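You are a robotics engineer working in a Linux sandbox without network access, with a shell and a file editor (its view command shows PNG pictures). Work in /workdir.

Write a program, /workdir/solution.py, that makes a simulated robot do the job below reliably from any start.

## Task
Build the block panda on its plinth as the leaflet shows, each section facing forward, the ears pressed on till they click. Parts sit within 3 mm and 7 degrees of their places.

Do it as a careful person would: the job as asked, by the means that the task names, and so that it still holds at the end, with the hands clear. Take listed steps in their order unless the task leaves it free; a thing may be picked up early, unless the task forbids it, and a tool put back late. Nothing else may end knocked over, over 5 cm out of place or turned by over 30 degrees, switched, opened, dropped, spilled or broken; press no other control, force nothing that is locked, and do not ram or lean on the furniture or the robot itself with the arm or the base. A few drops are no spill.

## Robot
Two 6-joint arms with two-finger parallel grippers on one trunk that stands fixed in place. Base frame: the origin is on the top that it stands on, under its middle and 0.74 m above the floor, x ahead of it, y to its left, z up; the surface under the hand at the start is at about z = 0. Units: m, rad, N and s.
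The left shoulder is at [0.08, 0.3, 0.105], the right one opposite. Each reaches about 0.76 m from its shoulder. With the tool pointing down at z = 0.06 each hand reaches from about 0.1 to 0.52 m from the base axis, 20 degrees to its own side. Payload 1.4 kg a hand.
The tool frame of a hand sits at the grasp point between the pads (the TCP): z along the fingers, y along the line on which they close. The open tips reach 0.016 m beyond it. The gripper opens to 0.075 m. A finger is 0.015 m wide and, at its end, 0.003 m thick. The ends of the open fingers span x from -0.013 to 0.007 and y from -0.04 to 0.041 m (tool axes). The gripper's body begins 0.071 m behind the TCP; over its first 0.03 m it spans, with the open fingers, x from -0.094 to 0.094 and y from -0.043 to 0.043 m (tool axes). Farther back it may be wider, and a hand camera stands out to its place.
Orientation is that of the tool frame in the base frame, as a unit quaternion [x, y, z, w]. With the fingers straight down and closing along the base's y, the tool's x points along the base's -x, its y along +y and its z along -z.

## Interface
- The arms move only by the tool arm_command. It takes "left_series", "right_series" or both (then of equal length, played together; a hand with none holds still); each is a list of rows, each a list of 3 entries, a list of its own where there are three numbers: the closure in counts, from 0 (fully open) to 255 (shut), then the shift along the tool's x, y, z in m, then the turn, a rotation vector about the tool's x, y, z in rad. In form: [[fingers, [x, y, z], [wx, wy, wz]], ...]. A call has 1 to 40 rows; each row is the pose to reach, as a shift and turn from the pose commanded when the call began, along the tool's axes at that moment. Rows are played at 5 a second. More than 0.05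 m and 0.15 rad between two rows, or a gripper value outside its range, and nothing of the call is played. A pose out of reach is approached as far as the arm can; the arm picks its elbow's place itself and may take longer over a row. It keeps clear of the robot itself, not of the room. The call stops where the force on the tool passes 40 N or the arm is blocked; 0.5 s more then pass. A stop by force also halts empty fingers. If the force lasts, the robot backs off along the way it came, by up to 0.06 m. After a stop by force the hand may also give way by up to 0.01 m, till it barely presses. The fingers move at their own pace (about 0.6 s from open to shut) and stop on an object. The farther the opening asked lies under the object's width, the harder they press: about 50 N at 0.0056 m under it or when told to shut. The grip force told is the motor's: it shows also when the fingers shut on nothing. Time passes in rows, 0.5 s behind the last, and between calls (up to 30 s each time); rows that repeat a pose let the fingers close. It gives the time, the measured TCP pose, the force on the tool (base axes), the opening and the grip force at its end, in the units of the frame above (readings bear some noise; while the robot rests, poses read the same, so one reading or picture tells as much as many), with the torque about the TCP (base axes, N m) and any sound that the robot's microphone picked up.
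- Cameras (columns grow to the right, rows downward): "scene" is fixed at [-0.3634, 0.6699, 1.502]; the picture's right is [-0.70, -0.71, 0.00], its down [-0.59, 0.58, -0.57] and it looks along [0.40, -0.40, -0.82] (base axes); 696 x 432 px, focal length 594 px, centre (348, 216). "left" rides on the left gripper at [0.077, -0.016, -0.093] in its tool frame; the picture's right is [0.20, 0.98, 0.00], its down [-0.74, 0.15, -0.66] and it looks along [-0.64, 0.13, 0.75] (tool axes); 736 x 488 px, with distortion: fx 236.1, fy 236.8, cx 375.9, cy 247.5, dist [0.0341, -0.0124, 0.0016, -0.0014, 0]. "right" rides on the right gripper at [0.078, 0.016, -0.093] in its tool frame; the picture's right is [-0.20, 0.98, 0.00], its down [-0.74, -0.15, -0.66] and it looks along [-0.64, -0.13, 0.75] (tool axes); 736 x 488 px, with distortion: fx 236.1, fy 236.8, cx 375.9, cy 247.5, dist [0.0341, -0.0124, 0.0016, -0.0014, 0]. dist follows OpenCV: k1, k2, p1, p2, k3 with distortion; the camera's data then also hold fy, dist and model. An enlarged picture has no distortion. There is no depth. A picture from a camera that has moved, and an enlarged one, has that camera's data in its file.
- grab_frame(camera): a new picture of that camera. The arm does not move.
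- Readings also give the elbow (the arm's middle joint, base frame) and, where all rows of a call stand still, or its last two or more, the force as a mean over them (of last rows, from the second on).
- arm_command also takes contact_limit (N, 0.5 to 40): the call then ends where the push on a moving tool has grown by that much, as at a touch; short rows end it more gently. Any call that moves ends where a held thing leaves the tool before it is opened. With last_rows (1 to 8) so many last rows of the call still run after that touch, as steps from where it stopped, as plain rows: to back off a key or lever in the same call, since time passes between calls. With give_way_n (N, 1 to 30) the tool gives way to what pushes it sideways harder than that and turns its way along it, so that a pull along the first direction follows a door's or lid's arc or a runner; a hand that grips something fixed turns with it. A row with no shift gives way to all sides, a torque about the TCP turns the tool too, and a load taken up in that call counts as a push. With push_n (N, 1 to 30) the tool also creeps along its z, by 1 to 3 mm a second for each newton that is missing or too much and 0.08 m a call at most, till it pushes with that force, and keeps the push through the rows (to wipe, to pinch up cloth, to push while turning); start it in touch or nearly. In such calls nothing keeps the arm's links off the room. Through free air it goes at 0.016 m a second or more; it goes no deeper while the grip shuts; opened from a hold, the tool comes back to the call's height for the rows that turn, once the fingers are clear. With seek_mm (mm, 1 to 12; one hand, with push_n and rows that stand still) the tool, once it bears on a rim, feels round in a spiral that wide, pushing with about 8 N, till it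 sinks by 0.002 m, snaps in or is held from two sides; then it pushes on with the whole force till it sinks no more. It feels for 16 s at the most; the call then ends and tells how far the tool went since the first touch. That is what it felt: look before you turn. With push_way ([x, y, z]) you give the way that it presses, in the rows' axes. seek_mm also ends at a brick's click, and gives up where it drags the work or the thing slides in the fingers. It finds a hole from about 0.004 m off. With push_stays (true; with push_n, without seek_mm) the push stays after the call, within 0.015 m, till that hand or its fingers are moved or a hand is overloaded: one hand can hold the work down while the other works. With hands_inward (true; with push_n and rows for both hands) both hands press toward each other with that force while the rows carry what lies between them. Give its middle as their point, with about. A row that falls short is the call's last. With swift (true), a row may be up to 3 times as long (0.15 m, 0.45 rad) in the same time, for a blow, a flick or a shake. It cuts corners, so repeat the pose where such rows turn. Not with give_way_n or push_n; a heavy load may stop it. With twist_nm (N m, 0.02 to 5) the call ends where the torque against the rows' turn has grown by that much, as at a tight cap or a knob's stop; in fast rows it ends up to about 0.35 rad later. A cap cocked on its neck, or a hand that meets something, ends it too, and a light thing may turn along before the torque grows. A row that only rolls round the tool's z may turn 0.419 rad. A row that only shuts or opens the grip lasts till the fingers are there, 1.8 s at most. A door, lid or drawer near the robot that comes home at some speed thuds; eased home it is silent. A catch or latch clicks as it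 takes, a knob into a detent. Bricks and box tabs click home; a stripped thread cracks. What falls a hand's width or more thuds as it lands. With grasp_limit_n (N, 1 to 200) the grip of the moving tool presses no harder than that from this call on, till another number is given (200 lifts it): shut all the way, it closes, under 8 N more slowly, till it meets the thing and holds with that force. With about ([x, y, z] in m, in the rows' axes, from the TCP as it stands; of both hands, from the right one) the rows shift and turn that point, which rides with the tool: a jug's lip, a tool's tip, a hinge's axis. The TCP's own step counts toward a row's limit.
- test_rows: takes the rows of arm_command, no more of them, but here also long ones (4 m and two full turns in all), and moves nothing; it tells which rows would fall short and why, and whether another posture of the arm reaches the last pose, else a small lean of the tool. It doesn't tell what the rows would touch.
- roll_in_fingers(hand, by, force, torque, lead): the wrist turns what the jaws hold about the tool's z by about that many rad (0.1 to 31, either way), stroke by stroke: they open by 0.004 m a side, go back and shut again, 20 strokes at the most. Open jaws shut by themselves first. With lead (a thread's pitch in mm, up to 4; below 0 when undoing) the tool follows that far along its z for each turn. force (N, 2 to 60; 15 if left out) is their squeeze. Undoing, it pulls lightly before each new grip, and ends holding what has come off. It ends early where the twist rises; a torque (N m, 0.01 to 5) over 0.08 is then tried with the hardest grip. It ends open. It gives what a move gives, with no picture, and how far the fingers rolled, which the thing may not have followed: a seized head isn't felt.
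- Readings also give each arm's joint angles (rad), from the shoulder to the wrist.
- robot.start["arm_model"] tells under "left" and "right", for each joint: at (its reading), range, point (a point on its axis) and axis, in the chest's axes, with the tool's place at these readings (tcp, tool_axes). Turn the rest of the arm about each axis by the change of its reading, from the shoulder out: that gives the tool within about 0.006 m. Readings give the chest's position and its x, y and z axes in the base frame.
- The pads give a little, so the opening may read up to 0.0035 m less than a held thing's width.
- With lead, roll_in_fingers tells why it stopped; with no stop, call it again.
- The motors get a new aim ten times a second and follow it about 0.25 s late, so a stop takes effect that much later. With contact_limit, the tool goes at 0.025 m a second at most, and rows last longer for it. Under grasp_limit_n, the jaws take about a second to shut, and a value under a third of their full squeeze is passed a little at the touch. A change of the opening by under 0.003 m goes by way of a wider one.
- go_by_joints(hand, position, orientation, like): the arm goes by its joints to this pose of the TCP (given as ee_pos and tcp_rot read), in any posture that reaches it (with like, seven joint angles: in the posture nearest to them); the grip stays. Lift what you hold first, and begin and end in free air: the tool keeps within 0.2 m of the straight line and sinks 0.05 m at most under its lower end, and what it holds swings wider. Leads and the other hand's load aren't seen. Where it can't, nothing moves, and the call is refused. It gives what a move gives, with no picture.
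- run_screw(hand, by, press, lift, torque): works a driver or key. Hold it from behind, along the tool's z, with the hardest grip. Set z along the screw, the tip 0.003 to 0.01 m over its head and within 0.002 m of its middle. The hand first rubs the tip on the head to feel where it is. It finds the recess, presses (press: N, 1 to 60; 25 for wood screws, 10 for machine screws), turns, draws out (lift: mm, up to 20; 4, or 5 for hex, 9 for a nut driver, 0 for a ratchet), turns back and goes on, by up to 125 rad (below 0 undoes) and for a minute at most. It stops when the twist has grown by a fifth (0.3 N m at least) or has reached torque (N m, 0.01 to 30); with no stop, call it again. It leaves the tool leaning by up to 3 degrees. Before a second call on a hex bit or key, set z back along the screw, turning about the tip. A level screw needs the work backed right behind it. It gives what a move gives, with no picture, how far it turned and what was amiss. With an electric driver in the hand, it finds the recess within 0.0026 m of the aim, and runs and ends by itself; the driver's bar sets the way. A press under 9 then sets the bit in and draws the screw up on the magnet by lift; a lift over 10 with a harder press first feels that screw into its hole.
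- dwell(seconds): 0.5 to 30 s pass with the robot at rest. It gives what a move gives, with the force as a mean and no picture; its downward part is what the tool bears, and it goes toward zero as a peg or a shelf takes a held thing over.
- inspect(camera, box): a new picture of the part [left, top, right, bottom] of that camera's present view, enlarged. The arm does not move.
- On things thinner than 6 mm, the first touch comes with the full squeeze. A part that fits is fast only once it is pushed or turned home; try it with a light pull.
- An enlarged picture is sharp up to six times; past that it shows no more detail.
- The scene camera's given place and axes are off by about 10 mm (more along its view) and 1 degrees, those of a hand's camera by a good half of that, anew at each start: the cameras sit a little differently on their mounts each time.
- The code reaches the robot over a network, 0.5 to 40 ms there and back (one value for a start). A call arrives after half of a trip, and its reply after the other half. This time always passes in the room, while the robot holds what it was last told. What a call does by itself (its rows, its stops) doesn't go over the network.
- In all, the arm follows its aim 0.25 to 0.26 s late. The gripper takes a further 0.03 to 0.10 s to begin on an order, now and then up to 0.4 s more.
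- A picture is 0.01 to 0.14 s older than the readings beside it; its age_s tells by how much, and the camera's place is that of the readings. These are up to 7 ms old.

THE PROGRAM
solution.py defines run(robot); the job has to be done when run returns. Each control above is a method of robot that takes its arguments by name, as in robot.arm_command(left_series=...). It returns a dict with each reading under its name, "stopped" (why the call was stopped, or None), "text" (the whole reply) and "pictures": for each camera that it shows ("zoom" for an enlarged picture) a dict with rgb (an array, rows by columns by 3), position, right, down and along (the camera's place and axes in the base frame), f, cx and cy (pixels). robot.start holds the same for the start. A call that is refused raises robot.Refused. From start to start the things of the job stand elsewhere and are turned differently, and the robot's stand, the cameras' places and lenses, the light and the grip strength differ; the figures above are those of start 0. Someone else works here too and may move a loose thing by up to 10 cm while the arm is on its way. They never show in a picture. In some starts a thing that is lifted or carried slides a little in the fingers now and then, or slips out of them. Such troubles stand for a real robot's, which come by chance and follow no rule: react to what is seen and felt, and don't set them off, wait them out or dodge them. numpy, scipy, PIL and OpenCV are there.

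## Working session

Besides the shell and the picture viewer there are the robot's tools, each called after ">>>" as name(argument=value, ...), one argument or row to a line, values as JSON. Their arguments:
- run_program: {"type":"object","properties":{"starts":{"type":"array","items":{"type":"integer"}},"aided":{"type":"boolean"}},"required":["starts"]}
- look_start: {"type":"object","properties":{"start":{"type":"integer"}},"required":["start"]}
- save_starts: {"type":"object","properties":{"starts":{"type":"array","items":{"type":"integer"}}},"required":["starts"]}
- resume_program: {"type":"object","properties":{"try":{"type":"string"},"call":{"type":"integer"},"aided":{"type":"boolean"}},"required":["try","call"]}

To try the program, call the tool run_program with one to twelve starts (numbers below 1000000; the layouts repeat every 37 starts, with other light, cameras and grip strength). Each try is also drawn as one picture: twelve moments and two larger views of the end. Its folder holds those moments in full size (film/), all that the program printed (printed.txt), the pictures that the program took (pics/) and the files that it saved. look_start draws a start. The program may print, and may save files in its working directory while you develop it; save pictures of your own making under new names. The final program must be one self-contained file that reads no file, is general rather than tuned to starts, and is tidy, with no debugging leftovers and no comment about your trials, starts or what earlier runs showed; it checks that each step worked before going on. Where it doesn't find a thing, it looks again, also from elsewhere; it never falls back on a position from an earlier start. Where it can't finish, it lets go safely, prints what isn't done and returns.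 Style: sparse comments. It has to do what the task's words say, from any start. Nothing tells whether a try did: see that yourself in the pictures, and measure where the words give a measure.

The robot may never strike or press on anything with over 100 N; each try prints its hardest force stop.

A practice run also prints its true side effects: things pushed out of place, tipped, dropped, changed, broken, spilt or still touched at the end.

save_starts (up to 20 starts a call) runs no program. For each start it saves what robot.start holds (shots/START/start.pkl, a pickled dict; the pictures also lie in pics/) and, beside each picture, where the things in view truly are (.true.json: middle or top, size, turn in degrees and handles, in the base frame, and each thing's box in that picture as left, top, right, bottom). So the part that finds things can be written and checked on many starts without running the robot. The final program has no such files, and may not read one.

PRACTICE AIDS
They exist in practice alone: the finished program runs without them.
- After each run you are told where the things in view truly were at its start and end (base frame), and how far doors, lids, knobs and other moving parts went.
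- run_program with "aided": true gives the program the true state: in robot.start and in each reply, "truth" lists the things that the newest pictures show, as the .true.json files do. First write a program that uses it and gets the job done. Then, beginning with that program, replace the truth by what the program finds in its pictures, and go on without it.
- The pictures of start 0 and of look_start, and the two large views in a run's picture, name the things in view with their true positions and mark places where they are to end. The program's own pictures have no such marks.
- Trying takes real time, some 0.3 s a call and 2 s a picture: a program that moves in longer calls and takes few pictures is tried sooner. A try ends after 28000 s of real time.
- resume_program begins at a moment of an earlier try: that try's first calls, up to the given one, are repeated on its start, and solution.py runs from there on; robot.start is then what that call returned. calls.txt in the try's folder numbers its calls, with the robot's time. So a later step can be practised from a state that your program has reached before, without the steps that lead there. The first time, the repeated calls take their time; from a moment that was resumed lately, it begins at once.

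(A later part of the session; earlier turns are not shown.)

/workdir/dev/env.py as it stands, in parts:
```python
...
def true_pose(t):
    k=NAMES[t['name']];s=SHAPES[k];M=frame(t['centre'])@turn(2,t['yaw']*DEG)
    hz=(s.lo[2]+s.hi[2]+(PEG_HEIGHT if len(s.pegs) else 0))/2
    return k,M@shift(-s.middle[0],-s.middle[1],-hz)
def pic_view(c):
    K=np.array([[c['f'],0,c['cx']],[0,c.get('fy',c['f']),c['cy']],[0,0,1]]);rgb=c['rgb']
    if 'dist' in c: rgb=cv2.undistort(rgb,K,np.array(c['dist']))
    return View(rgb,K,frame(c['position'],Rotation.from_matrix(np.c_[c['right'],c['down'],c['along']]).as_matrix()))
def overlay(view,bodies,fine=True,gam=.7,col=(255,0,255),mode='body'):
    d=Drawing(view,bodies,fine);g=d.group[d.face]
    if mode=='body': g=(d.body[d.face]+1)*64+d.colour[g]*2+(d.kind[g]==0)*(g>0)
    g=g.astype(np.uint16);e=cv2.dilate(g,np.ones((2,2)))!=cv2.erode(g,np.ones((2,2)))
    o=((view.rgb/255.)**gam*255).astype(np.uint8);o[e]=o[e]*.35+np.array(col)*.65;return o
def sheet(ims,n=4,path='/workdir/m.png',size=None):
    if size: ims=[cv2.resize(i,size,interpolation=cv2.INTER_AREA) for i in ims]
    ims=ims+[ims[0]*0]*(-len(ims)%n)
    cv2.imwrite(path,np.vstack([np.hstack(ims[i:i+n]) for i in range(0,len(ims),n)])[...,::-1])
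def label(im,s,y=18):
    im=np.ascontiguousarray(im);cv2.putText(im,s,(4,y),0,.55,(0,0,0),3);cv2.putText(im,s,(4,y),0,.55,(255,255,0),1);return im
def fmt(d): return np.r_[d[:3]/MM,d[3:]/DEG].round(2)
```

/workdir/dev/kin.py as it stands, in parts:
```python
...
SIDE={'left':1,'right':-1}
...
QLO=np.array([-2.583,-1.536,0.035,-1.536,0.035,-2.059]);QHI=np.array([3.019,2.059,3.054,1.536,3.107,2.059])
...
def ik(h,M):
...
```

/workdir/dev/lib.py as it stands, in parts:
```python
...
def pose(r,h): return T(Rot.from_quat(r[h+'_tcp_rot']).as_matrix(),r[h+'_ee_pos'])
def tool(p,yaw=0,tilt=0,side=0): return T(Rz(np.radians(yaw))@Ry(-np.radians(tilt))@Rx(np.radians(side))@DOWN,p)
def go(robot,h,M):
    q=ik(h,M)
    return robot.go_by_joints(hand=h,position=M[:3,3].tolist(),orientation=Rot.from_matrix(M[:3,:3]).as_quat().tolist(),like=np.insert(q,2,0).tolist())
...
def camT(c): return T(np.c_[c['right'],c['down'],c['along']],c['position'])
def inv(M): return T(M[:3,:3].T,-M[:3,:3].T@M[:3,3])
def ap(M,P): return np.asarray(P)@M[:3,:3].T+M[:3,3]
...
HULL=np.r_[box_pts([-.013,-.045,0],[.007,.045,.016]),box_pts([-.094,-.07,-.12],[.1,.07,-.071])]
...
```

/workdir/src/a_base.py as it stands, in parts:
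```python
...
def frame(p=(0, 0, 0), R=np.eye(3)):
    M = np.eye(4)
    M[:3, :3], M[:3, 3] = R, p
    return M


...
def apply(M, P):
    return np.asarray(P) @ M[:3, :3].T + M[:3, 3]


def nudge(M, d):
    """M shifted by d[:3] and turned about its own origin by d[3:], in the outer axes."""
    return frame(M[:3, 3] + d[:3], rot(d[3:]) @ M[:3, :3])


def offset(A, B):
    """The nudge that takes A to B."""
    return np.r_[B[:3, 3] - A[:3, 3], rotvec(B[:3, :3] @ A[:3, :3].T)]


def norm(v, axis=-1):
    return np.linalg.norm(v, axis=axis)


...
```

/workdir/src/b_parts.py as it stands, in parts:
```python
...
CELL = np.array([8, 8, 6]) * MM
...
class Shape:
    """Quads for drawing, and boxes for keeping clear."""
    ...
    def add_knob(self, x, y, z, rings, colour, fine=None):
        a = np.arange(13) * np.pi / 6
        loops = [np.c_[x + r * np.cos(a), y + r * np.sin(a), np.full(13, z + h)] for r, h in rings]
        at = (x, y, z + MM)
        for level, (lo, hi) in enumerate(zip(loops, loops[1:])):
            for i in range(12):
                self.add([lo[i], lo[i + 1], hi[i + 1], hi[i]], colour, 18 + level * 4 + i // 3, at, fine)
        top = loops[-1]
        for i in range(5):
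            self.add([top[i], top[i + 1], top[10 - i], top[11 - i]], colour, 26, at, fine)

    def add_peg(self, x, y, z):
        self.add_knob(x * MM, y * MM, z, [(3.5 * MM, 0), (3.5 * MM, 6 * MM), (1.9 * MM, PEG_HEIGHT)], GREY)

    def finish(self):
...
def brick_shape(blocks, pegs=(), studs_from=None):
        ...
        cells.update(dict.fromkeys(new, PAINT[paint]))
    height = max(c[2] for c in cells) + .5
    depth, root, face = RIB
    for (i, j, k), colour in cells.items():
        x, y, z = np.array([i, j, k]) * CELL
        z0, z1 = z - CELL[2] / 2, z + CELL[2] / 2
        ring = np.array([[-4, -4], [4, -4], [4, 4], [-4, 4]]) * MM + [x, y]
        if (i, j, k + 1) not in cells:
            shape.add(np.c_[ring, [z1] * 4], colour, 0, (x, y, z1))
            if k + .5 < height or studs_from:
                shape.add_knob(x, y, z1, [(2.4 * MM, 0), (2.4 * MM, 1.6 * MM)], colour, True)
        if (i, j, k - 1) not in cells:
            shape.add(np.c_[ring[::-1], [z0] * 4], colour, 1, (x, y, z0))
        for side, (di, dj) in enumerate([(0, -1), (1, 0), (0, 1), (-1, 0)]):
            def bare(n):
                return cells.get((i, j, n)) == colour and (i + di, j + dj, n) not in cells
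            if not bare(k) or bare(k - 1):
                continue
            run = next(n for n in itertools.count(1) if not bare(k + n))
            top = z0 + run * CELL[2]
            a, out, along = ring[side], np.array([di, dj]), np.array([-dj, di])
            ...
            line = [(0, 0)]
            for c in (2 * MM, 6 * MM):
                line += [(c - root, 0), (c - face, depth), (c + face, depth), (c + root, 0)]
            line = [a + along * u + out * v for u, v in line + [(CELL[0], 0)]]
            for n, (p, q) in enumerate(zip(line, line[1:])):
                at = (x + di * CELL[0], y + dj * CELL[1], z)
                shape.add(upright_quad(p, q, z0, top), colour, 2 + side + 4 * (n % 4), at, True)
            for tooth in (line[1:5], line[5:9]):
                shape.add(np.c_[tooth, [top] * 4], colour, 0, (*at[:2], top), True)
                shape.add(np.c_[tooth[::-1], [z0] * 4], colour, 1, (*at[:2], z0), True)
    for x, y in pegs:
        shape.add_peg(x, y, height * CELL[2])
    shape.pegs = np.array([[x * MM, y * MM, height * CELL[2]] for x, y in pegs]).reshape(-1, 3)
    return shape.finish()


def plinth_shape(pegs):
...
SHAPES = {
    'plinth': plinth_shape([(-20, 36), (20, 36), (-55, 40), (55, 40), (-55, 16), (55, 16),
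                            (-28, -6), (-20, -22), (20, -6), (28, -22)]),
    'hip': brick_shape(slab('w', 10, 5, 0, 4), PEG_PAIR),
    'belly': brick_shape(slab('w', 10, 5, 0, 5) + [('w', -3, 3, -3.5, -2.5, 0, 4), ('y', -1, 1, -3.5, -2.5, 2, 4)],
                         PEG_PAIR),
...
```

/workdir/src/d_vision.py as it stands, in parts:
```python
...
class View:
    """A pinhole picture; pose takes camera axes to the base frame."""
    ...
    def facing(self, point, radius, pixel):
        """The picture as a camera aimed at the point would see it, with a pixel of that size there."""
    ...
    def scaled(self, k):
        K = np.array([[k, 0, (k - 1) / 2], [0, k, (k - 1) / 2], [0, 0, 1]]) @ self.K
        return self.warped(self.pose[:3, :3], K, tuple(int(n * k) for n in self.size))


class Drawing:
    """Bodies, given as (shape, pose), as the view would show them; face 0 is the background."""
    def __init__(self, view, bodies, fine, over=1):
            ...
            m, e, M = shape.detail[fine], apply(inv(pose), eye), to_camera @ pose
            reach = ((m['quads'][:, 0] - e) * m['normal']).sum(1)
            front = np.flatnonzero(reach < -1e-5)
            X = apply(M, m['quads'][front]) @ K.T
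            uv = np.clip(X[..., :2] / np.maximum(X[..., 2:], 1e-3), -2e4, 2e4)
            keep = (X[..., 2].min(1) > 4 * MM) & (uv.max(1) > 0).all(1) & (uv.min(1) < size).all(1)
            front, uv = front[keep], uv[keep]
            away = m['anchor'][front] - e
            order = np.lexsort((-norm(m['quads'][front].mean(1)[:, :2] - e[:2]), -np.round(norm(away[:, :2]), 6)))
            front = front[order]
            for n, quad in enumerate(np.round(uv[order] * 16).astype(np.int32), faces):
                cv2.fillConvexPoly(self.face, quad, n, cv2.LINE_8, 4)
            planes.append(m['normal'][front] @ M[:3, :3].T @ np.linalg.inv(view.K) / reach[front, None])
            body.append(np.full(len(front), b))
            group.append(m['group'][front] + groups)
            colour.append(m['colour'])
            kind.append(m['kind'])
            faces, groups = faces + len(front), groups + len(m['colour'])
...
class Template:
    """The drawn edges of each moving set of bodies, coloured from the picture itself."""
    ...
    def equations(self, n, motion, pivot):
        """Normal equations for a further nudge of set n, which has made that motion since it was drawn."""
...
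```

View /workdir/m.png

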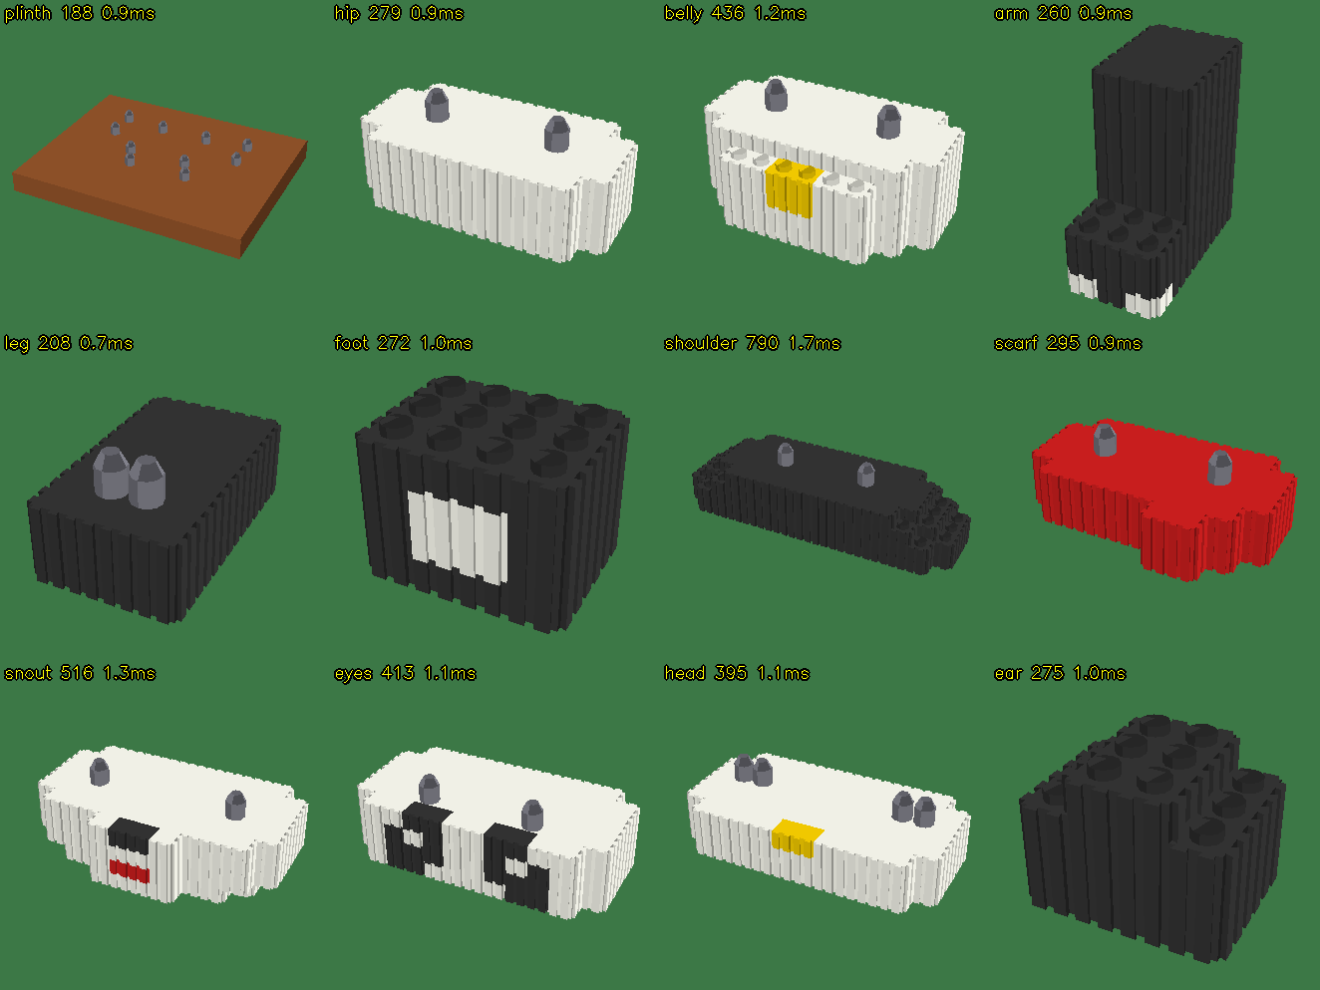

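```bash
cd /workdir; cat >> src/d_vision.py <<'E'


# Per colour class: the mean and spread of (log brightness, log red/green, log green/blue).
COLOUR_MODEL = [(WHITE, (5.3, 0, .05), (.3, .05, .07)), (BLACK, (3.4, -.05, .03), (.45, .14, .14)),
                (RED, (4.5, 1.3, .15), (.5, .35, .25)), (YELLOW, (4.9, .27, 1.6), (.4, .12, .55)),
                (GREY, (4.7, -.02, -.02), (.3, .04, .05)), (BROWN, (4.5, .43, .52), (.4, .07, .12)),
                (MAT, (4.5, -.45, .33), (.4, .1, .09)), (WOOD, (5.1, .17, .33), (.3, .05, .1)),
                (OTHER, (4.8, 0, .2), (2, 1.5, 1.5))]
CLASS_FEATURES = np.array([[1, 0, 0], [0, 1, 0], [0, 0, 1], [.3, -.5, .5], [.6, .2, 0], [0, 0, -1],
                           [0, 0, 0], [0, 0, 0], [0, 0, 0]], np.float32)


def colour_features(rgb):
    r, g, b = cv2.split(np.log(rgb.astype(np.float32) + 8))
    return np.stack([(r + g + b) / 3, r - g, g - b], -1)


def classify(rgb):
    x = colour_features(rgb)
    p = np.stack([np.exp(-.5 * (((x - np.float32(m)) / np.float32(s)) ** 2).sum(-1)) / np.float32(np.prod(s))
                  for _, m, s in COLOUR_MODEL], -1)
    return p / p.sum(-1, keepdims=True)


def class_features(p):
    return p @ CLASS_FEATURES


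def spread(shift_mm, turn_deg):
    """The information matrix of a pose known to within these amounts."""
    return np.diag(1 / np.r_[np.broadcast_to(shift_mm, 3) * MM, np.broadcast_to(turn_deg, 3) * DEG] ** 2)


class Rigid:
    """Bodies that move as one, with a belief about their common pose."""

    def __init__(self, pose, bodies, belief):
        self.pose = self.expected = pose
        self.bodies, self.belief = bodies, belief
        self.seen = np.zeros((6, 6))

    def placed(self):
        return [(shape, self.pose @ M) for shape, M in self.bodies]


def align(view, rigids, fixed, stages):
    """Moves the rigids till their drawing fits the picture. A stage is (scale, blur, fine, by class)."""
    ends = np.cumsum([len(r.bodies) for r in rigids])
    sets = [range(e - len(r.bodies), e) for r, e in zip(rigids, ends)]
    for scale, blur, fine, by_class in stages:
        bodies = [b for r in rigids for b in r.placed()] + fixed
        template = Template(view if scale == 1 else view.scaled(scale), bodies, sets, blur, fine, by_class)
        for n, r in enumerate(rigids):
            undo = inv(r.pose)
            for _ in range(6):
                r.seen, pull = template.equations(n, r.pose @ undo, r.pose[:3, 3])
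                step = np.linalg.solve(r.seen + r.belief, pull - r.belief @ offset(r.expected, r.pose))
                r.pose = nudge(r.pose, step)
                if norm(step[:3]) + .05 * norm(step[3:]) < .03 * MM:
                    break
E
cat > dev/t2.py <<'E'
exec(open('/workdir/dev/env.py').read())
V=[v for s in (9,11) for v in pickle.load(open(f'/workdir/runs/005_start{s}/views.pkl','rb'))]
def slide(view,shape,M):
    s=view.facing(apply(M,shape.middle),shape.radius+.035,1*MM)
    F=class_features(classify(s.rgb))*s.valid[...,None]
    d=Drawing(s,[(shape,M)],False);t=CLASS_FEATURES[d.colour][d.group][d.face]
    t=t[30:-30,30:-30]
    r=cv2.matchTemplate(F,t,cv2.TM_CCORR)*2-cv2.matchTemplate(s.valid,(t**2).sum(2),cv2.TM_CCORR)*1-cv2.matchTemplate((F**2).sum(2),cv2.dilate((t**2).sum(2).clip(0,1),np.ones((7,7))),cv2.TM_CCORR)
    u=np.array(cv2.minMaxLoc(r)[3])-30
    return frame(s.pose[:3,:2]@u*MM)@M
out=[];t0=time.time()
for v in V:
    k,M=true_pose(v['truth']);s=SHAPES[k];view=pic_view(v['pic'])
    M1=slide(view,s,M)
    px=.2*MM if s.radius<.04 else .25*MM if k!='plinth' else .4*MM
    w=view.facing(apply(M1,s.middle),s.radius+.008,px)
    r=Rigid(M1,[(s,np.eye(4))],spread(6,4))
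    align(w,[r],[],[(.25,2,False,True),(.25,1.5,False,False),(.5,2,True,False),(.5,1.5,True,False),(1,1.5,True,False),(1,1,True,False),(1,1,True,False)])
    v['fit']=r.pose;v['w']=w;v['k']=k
    print(k,v['view'],v['h'],fmt(offset(M,r.pose)),fmt(np.sqrt(np.diag(np.linalg.inv(r.seen+r.belief)))))
print((time.time()-t0)/len(V))
pickle.dump([(v['k'],v['view'],v['fit'],v['w'].rgb,v['w'].K,v['w'].pose,v['w'].valid) for v in V],open('/workdir/dev/fits.pkl','wb'))
seen={};ims=[]
for v in V:
    seen[v['k']]=seen.get(v['k'],0)+1
    if seen[v['k']] in (2,): ims.append(label(overlay(v['w'],[(SHAPES[v['k']],v['fit'])]),v['k']))
sheet(ims,4,size=(460,460))
E
time python3 dev/t2.py | awk 'NR%4==0 || NR>115'
```

```text
hip l left [ -0.31   4.98 -18.43   0.01   3.87   3.53] [0.03 0.1  0.1  0.05 0.06 0.03]
arm back left [-20.81 -40.68  16.51  -0.99  -2.21   1.94] [1.27 0.29 1.76 0.23 0.39 0.29]
leg l left [-24.99   6.96 -20.18   5.73   5.93   1.11] [0.28 0.42 0.45 0.51 0.56 0.46]
shoulder l left [-11.12  10.71  -9.96  -5.31   3.06   1.84] [0.12 0.35 0.32 0.18 0.3  0.14]
snout back left [-8.16 25.72 -6.63  0.42  3.1   0.18] [0.14 0.17 0.44 0.43 0.27 0.17]
ear back left [-10.54  38.58  -1.25   2.35  -1.87  -0.94] [2.25 0.71 2.3  0.76 1.7  0.92]
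ear r left [-23.25  22.17 -24.98  -2.82  -1.76   2.82] [1.07 1.12 1.41 0.88 0.69 0.58]
belly back right [ 5.06 -2.08  0.98  0.31 -0.35  1.59] [0.09 0.04 0.06 0.05 0.05 0.05]
foot l right [45.94  2.49 -9.12  3.43  2.77  4.29] [0.46 3.15 2.56 1.49 0.98 0.33]
arm l right [-31.8  -22.34 -13.53  -1.28   5.56  -9.06] [0.27 0.27 0.25 0.27 0.26 0.26]
foot top right [-37.92   2.62  -2.17  -1.68  -5.1   -3.38] [0.48 0.22 3.19 0.57 0.61 0.67]
scarf l right [ 7.04 12.67  7.79  2.46 -1.71  1.07] [0.04 0.04 0.08 0.07 0.06 0.02]
eyes l right [ 2.08 13.63 -8.25  2.58  0.02  1.22] [0.03 0.06 0.05 0.04 0.04 0.02]
head back right [-20.18  -1.56  -9.89   1.66   3.34  -0.55] [0.07 0.07 0.09 0.04 0.05 0.04]
plinth front left [-43.73  14.89  -8.77   1.63  -0.15  -0.66] [0.22 0.14 0.19 0.15 0.19 0.13]
arm front left [ 2.07  5.05  2.9   0.25  1.4  -1.58] [0.07 0.07 0.16 0.11 0.09 0.08]
leg l left [-34.14 -21.67  -0.62  -3.78   4.89  -0.25] [0.54 0.79 1.13 0.47 0.63 0.32]
shoulder top left [  3.33  16.41  20.23 -12.17   7.33  -1.97] [0.12 0.18 0.27 0.44 0.28 0.08]
snout top left [ 1.88 -0.95 -1.83  1.12  2.99 -3.29] [0.03 0.04 0.04 0.12 0.1  0.01]
snout r left [-13.04 -10.55   2.9   -1.5    3.97  -2.78] [0.05 0.02 0.05 0.05 0.04 0.02]
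ear l left [-10.2  -21.01 -23.38   0.9   -0.57   8.95] [0.32 0.42 1.04 0.82 0.61 0.36]
belly l right [ 4.42  1.35  4.28  1.1  -3.06  2.49] [0.02 0.08 0.05 0.04 0.04 0.02]
leg top right [-3.08  7.32  2.9  -0.4   0.2   3.21] [0.11 0.11 0.15 0.38 0.36 0.05]
leg r right [-1.95  5.53  7.69  0.36 -2.32  3.25] [0.05 0.07 0.06 0.06 0.06 0.05]
scarf back right [1.35 5.82 3.42 1.29 0.22 2.74] [0.04 0.02 0.06 0.09 0.09 0.03]
eyes front right [-2.95  5.41  5.4  -0.84 -1.    2.24] [0.04 0.02 0.03 0.04 0.06 0.04]
head front right [3.73 3.76 4.66 0.86 0.04 3.18] [0.03 0.02 0.05 0.07 0.07 0.02]
ear top right [ 5.3   2.63  8.59 -0.61 -2.52  2.36] [0.08 0.09 0.16 0.27 0.25 0.06]
real	0m29.143s
user	0m51.469s
sys	0m1.383s
```

View /workdir/m.png

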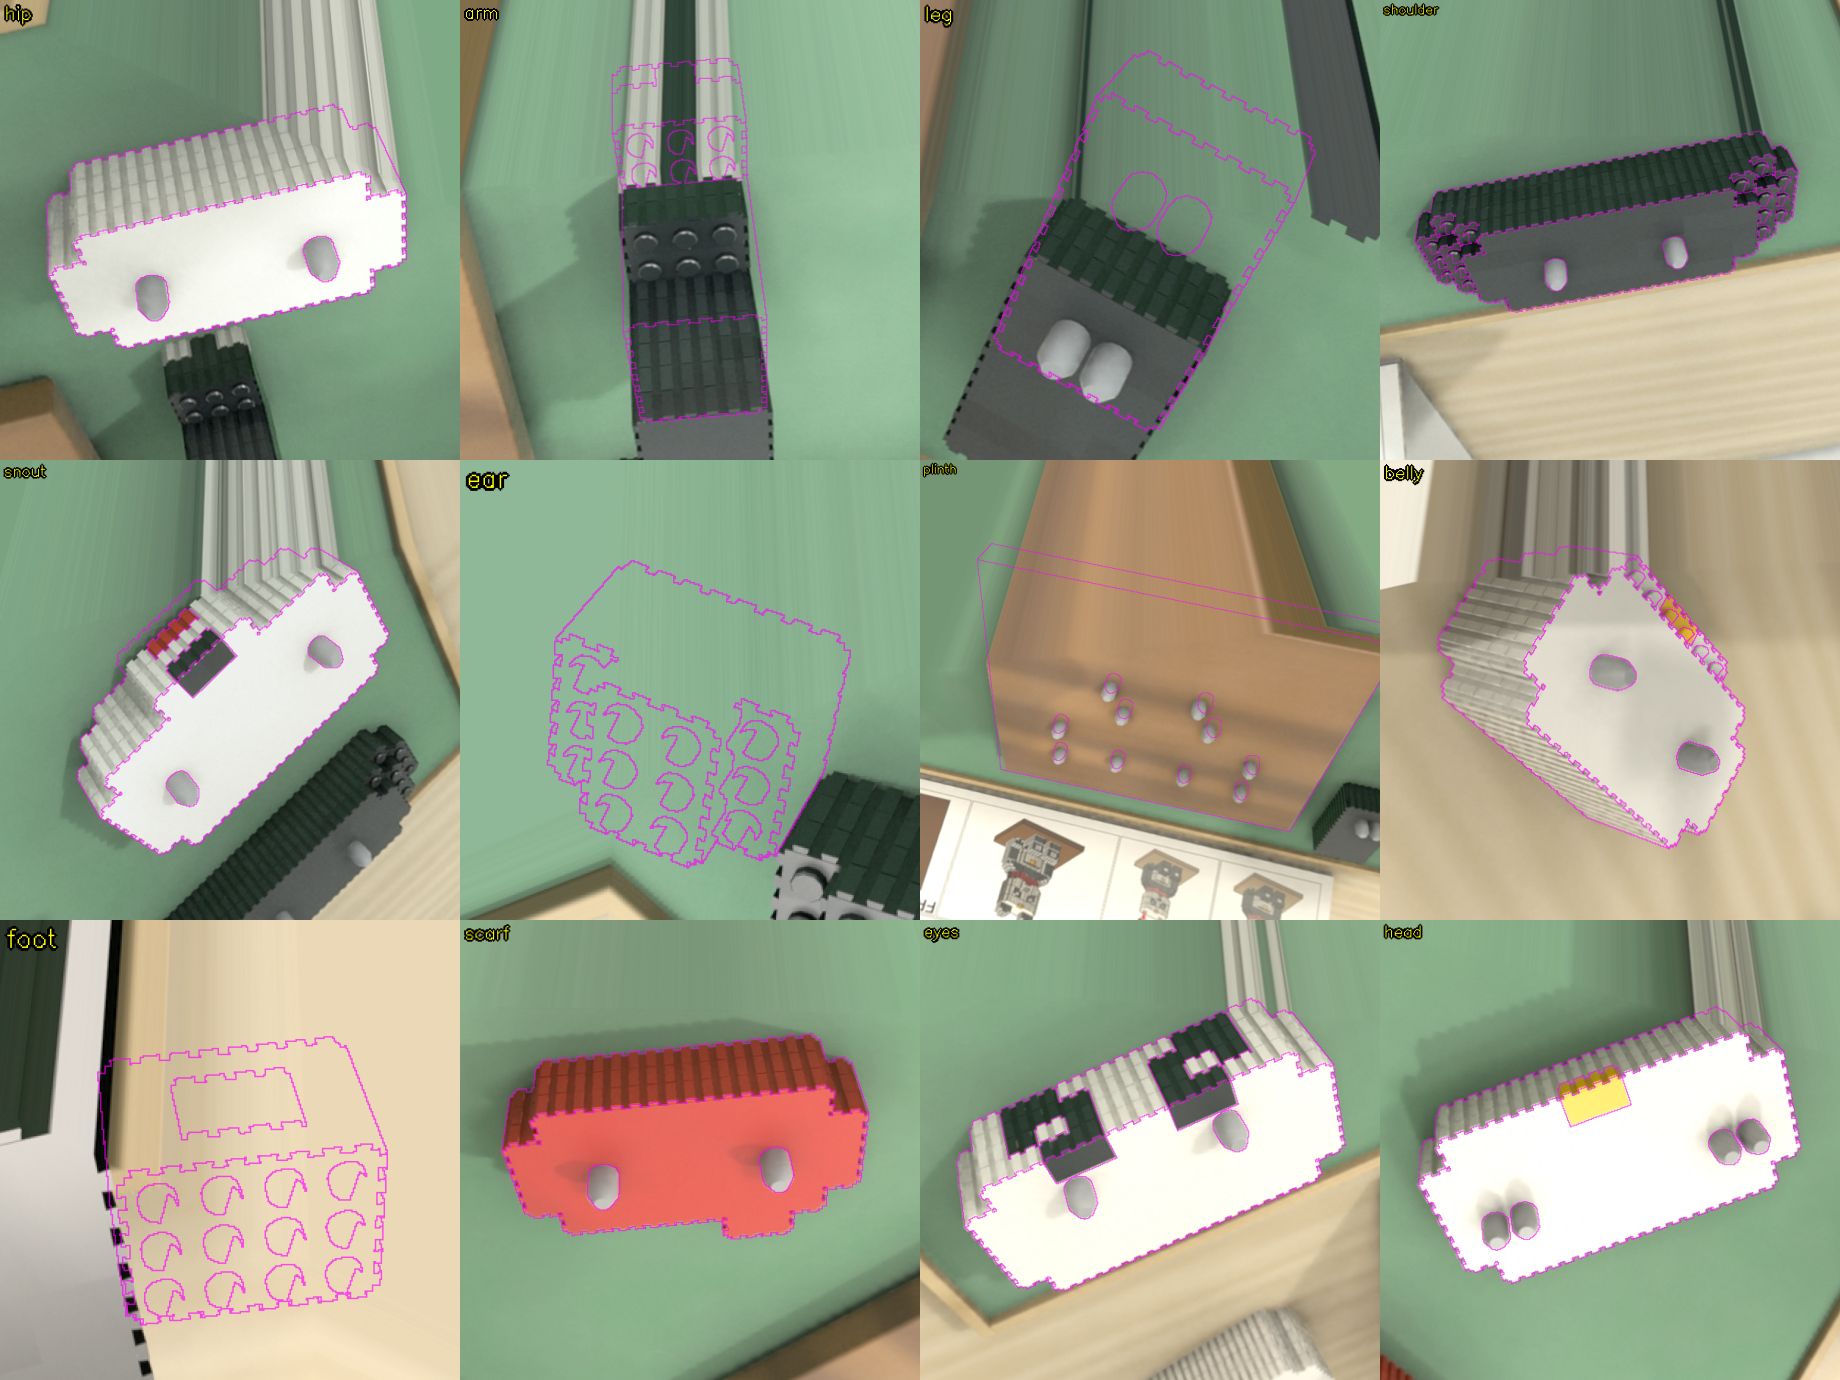

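```bash
cd /workdir; python3 - <<'E'
s=open('src/b_parts.py').read()
s=s.replace("at = (x, y, z + MM)","at = (x, y, z + CELL[2] / 2)").replace("colour, 0, (x, y, z1))","colour, 0, (x, y, z))").replace("colour, 1, (x, y, z0))","colour, 1, (x, y, z))")
s=s.replace("colour, 0, (*at[:2], top), True)","colour, 0, at, True)").replace("colour, 1, (*at[:2], z0), True)","colour, 1, at, True)")
open('src/b_parts.py','w').write(s)
s=open('src/d_vision.py').read()
s=s.replace("""            order = np.lexsort((-norm(m['quads'][front].mean(1)[:, :2] - e[:2]), -np.round(norm(away[:, :2]), 6)))
""","""            order = np.lexsort((norm(m['quads'][front].mean(1)[:, :2] - e[:2]), np.round(abs(away[:, 2]), 6),
                                np.round(norm(away[:, :2]), 6)))[::-1]
""")
open('src/d_vision.py','w').write(s)
s=open('dev/t2.py').read()
a=s.index("    r=cv2.matchT");b=s.index("    u=np.array")
s=s[:a]+"    r=cv2.matchTemplate(F,t,cv2.TM_CCORR)*2-cv2.matchTemplate(s.valid,(t**2).sum(2),cv2.TM_CCORR)*.6\n"+s[b:]
s=s.replace("in (2,)","in (3,)")
open('dev/t2.py','w').write(s)
E
sed -i '1a os.environ["OPENBLAS_NUM_THREADS"]="1"' dev/env.py
time python3 dev/t2.py | tail -1
cat > dev/t3.py <<'E'
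exec(open('/workdir/dev/env.py').read())
F=pickle.load(open('/workdir/dev/fits.pkl','rb'))
ims=[]
P=SHAPES['plinth'].pegs
for k,nm,M,rgb,K,pose,valid in F:
    if k!='plinth': continue
    w=View(rgb,K,pose,valid);base=plinth_shape([(0,0)]);base.faces=base.faces[:5];base.finish()
    r=Rigid(M,[(base,np.eye(4))],spread(10,4))
    align(w,[r],[],[(.25,2,False,True),(.25,1.5,False,False),(.5,2,True,False),(.5,1.5,True,False),(1,1.5,True,False),(1,1,True,False),(1,1,True,False)])
    peg=Shape();peg.add_peg(0,0,0);peg.boxes=[[[-.003,-.003,0],[.003,.003,.009]]];peg.finish()
    Wi=np.kron(np.eye(2),r.pose[:3,:3])
    rs=[Rigid(r.pose@frame(p),[(peg,np.eye(4))],Wi@spread([4,4,.01],.01)@Wi.T) for p in P]
    align(w,rs,[],[(.5,3,True,False),(.5,2,True,False),(.5,1.5,True,False),(1,1.5,True,False),(1,1,True,False),(1,1,True,False)])
    print(nm,np.array([(inv(r.pose)@x.pose)[:2,3]/MM for x in rs]).round(1).tolist())
    ims.append(overlay(w,r.placed()+[x.placed()[0] for x in rs]))
sheet(ims,3,'/workdir/m1.png',size=(500,500))
E
python3 dev/t3.py
```

```text
0.2562130062203658
top [[-20.1, 36.2], [20.1, 36.2], [-54.8, 40.2], [55.1, 40.2], [-53.8, 15.4], [55.1, 16.0], [-27.2, -6.9], [-19.1, -23.0], [19.3, -6.9], [27.4, -23.0]]
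front [[-20.2, 37.1], [20.1, 37.3], [-55.1, 41.1], [55.3, 41.5], [-55.2, 17.0], [55.1, 17.4], [-27.4, -5.6], [-19.4, -21.7], [19.4, -5.5], [27.5, -21.6]]
r [[-18.8, 38.4], [19.5, 34.8], [-56.0, 41.4], [55.0, 40.0], [-56.3, 15.8], [55.0, 16.0], [-30.9, -8.1], [-24.0, -23.1], [18.8, -6.8], [26.5, -21.8]]
top [[-20.0, 36.0], [20.0, 36.0], [-55.0, 40.0], [57.0, 37.9], [-55.0, 16.0], [56.3, 18.7], [-27.3, -6.2], [-18.4, -21.7], [22.1, -8.3], [30.6, -22.1]]
front [[-21.9, 34.9], [16.6, 32.3], [-55.8, 42.7], [52.2, 37.8], [-55.2, 17.6], [52.4, 13.8], [-27.2, -3.4], [-21.3, -21.8], [17.1, -7.3], [24.6, -25.2]]
l [[-20.0, 37.1], [20.3, 37.0], [-55.4, 41.3], [55.2, 40.9], [-55.4, 16.7], [52.5, 15.8], [-27.3, -6.2], [-19.2, -22.5], [19.6, -6.2], [27.5, -22.6]]
real	0m30.416s
user	0m29.010s
sys	0m1.665s
```

View /workdir/m.png

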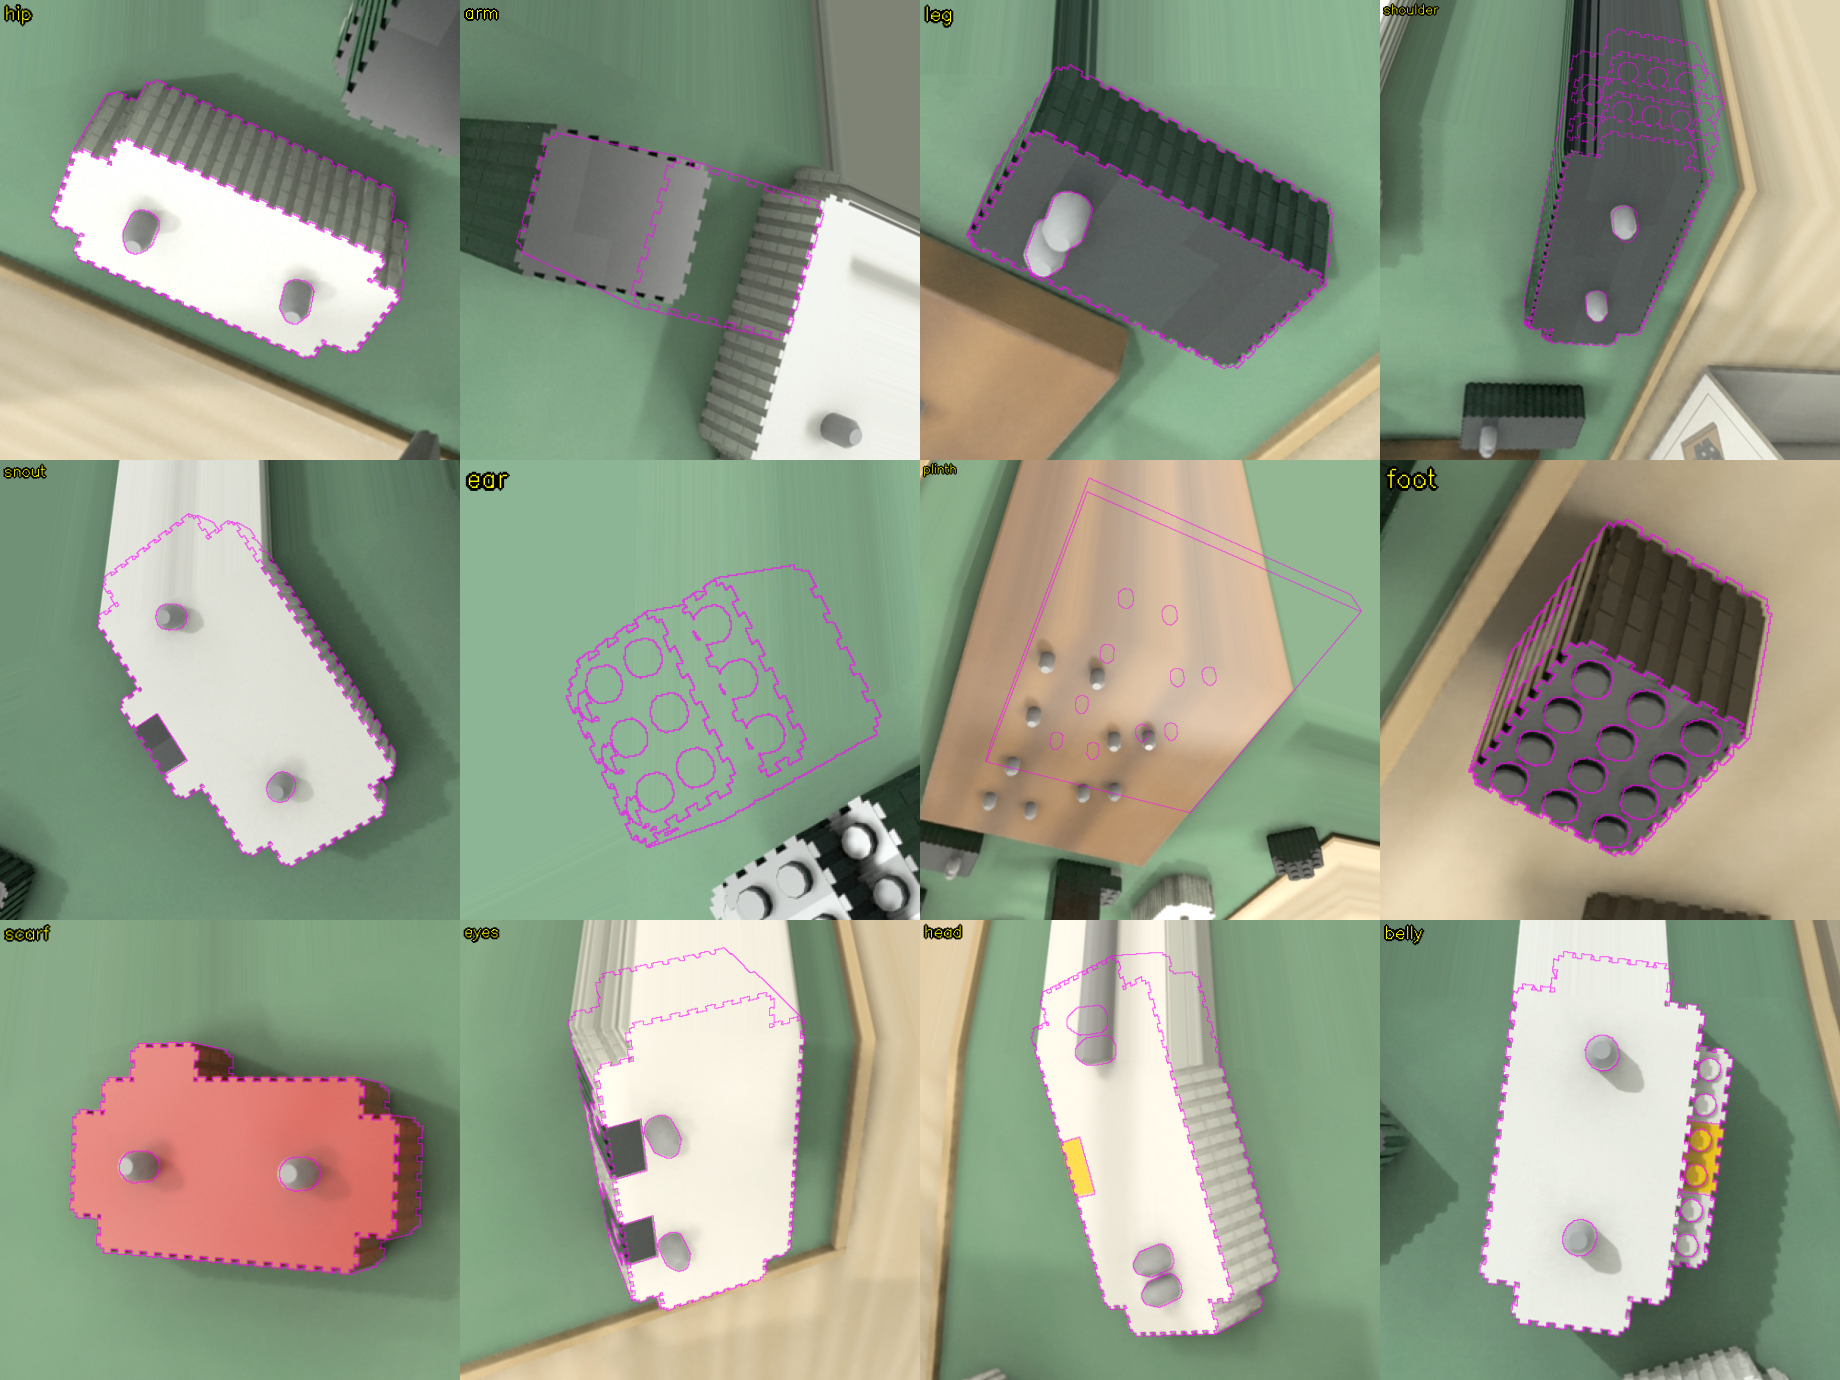

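View /workdir/m1.png

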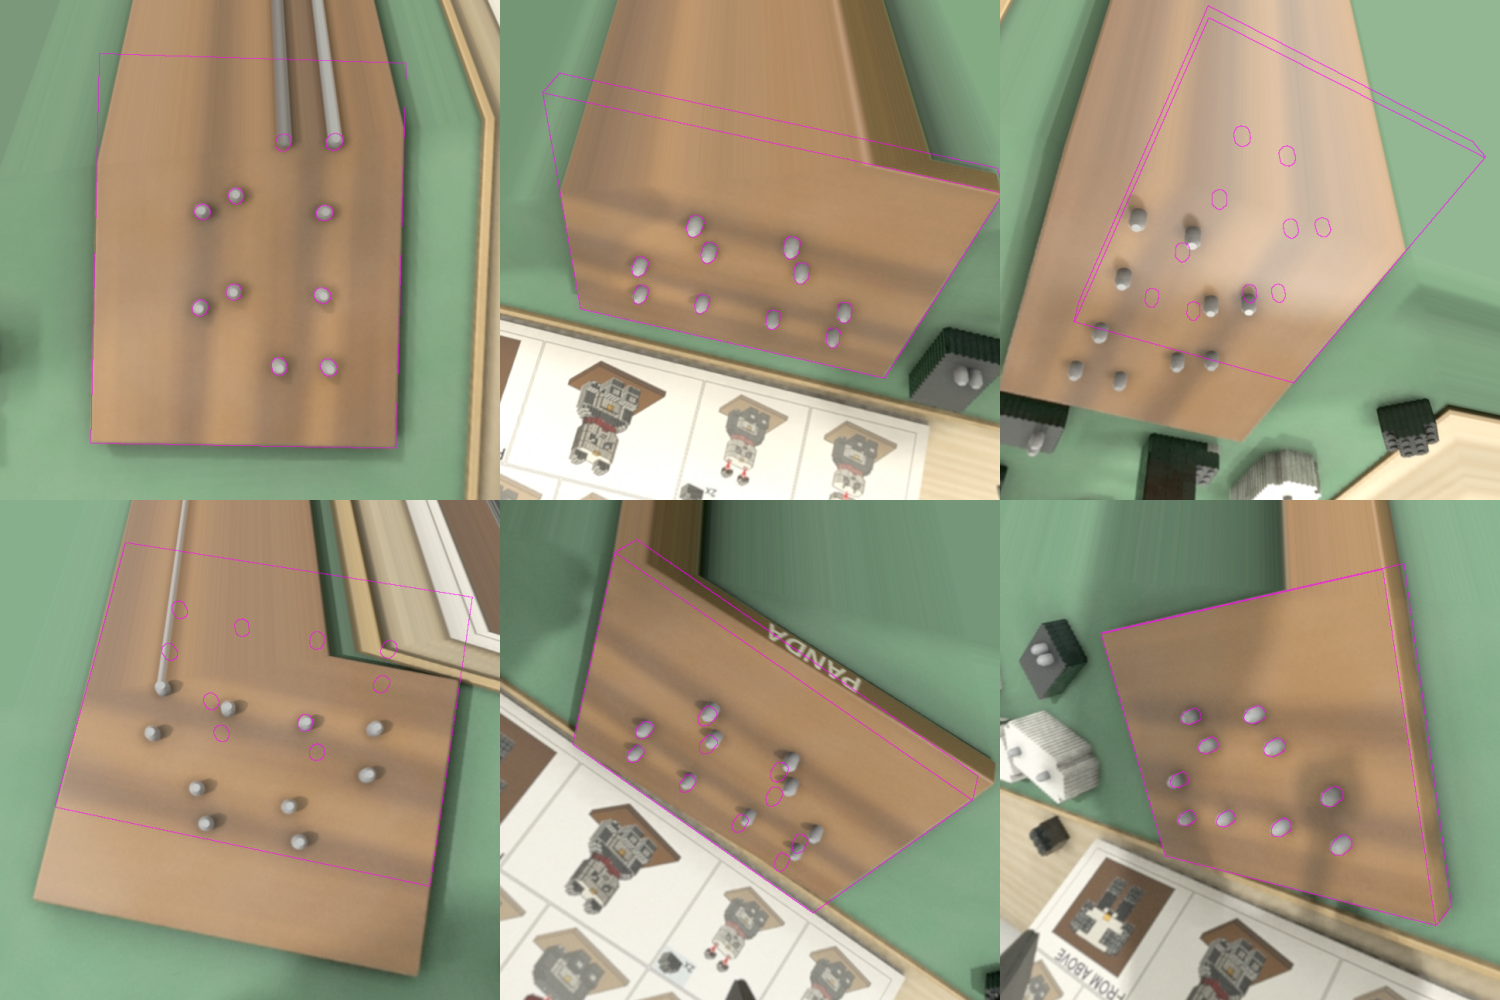

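```bash
cd /workdir; python3 - <<'E'
s=open('src/b_parts.py').read()
s=s.replace("(-28, -6), (-20, -22), (20, -6), (28, -22)","(-27.2, -7), (-19.2, -23), (19.2, -7), (27.2, -23)")
open('src/b_parts.py','w').write(s)
E
cat > solution.py <<'E'
import sys,os,warnings;sys.path.insert(0,'/workdir/dev');warnings.simplefilter('ignore')
from lib import *
def run(robot):
    s=robot.start
    rng=np.random.default_rng(int(s['truth'][0]['centre'][0]*1000));out=[];truth={}
    park={h:tool([.22,.48*SIDE[h],.25],50*SIDE[h],40) for h in SIDE}
    for h in SIDE: go(robot,h,park[h])
    P0=np.array(s['truth'][0]['centre'])
    for h in SIDE:
      c=s['pictures'][h];mount=inv(pose(s,h))@camT(c);n=0
      for k in range(200000):
        M=tool([rng.uniform(.12,.45),SIDE[h]*rng.uniform(-.05,.45),rng.uniform(.11,.3)],rng.uniform(-170,170),rng.uniform(-25,55),rng.uniform(-20,20))
        q=ik(h,M)
        if q is None or not ((q>QLO+.06).all() and (q<QHI-.06).all()) or abs(q[0])>1.3: continue
        H=ap(M,HULL)
        if H[:,2].min()<.085 or (H[:,0]-H[:,2]*.3).max()>P0[0]+.08 or np.hypot(H[:,0]-.06,H[:,1]-.3*SIDE[h]).min()<.13 or np.hypot(H[:,0],H[:,1]).min()<.14: continue
        X=ap(inv(M@mount),np.array([t['centre'] for t in s['truth']]));u=X[:,:2]/X[:,2:]
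        ok=(X[:,2]>0)&(X[:,2]<.45)&(abs(u[:,0])<1.3)&(u[:,1]>-.9)&(u[:,1]<-.2)
        if ok.sum()+2*ok[0]<5: continue
        try: r=go(robot,h,M)
        except robot.Refused as e: print(e);continue
        g=int(rng.choice([0,60,120,180,255]))
        r=robot.arm_command(**{h+'_series':[[g,[0,0,0],[0,0,0]]]*4})
        z=robot.grab_frame(camera=h)
        out.append(dict(h=h,pic=z['pictures'][h],r={k:v for k,v in r.items() if k not in('text','truth')},truth=z['truth'],cmd=M))
        n+=1
        if n>=22: break
      go(robot,h,park[h])
    pickle.dump(dict(views=out,truth=s['truth']),open('views.pkl','wb'))
E
```

```text
(no output)
```

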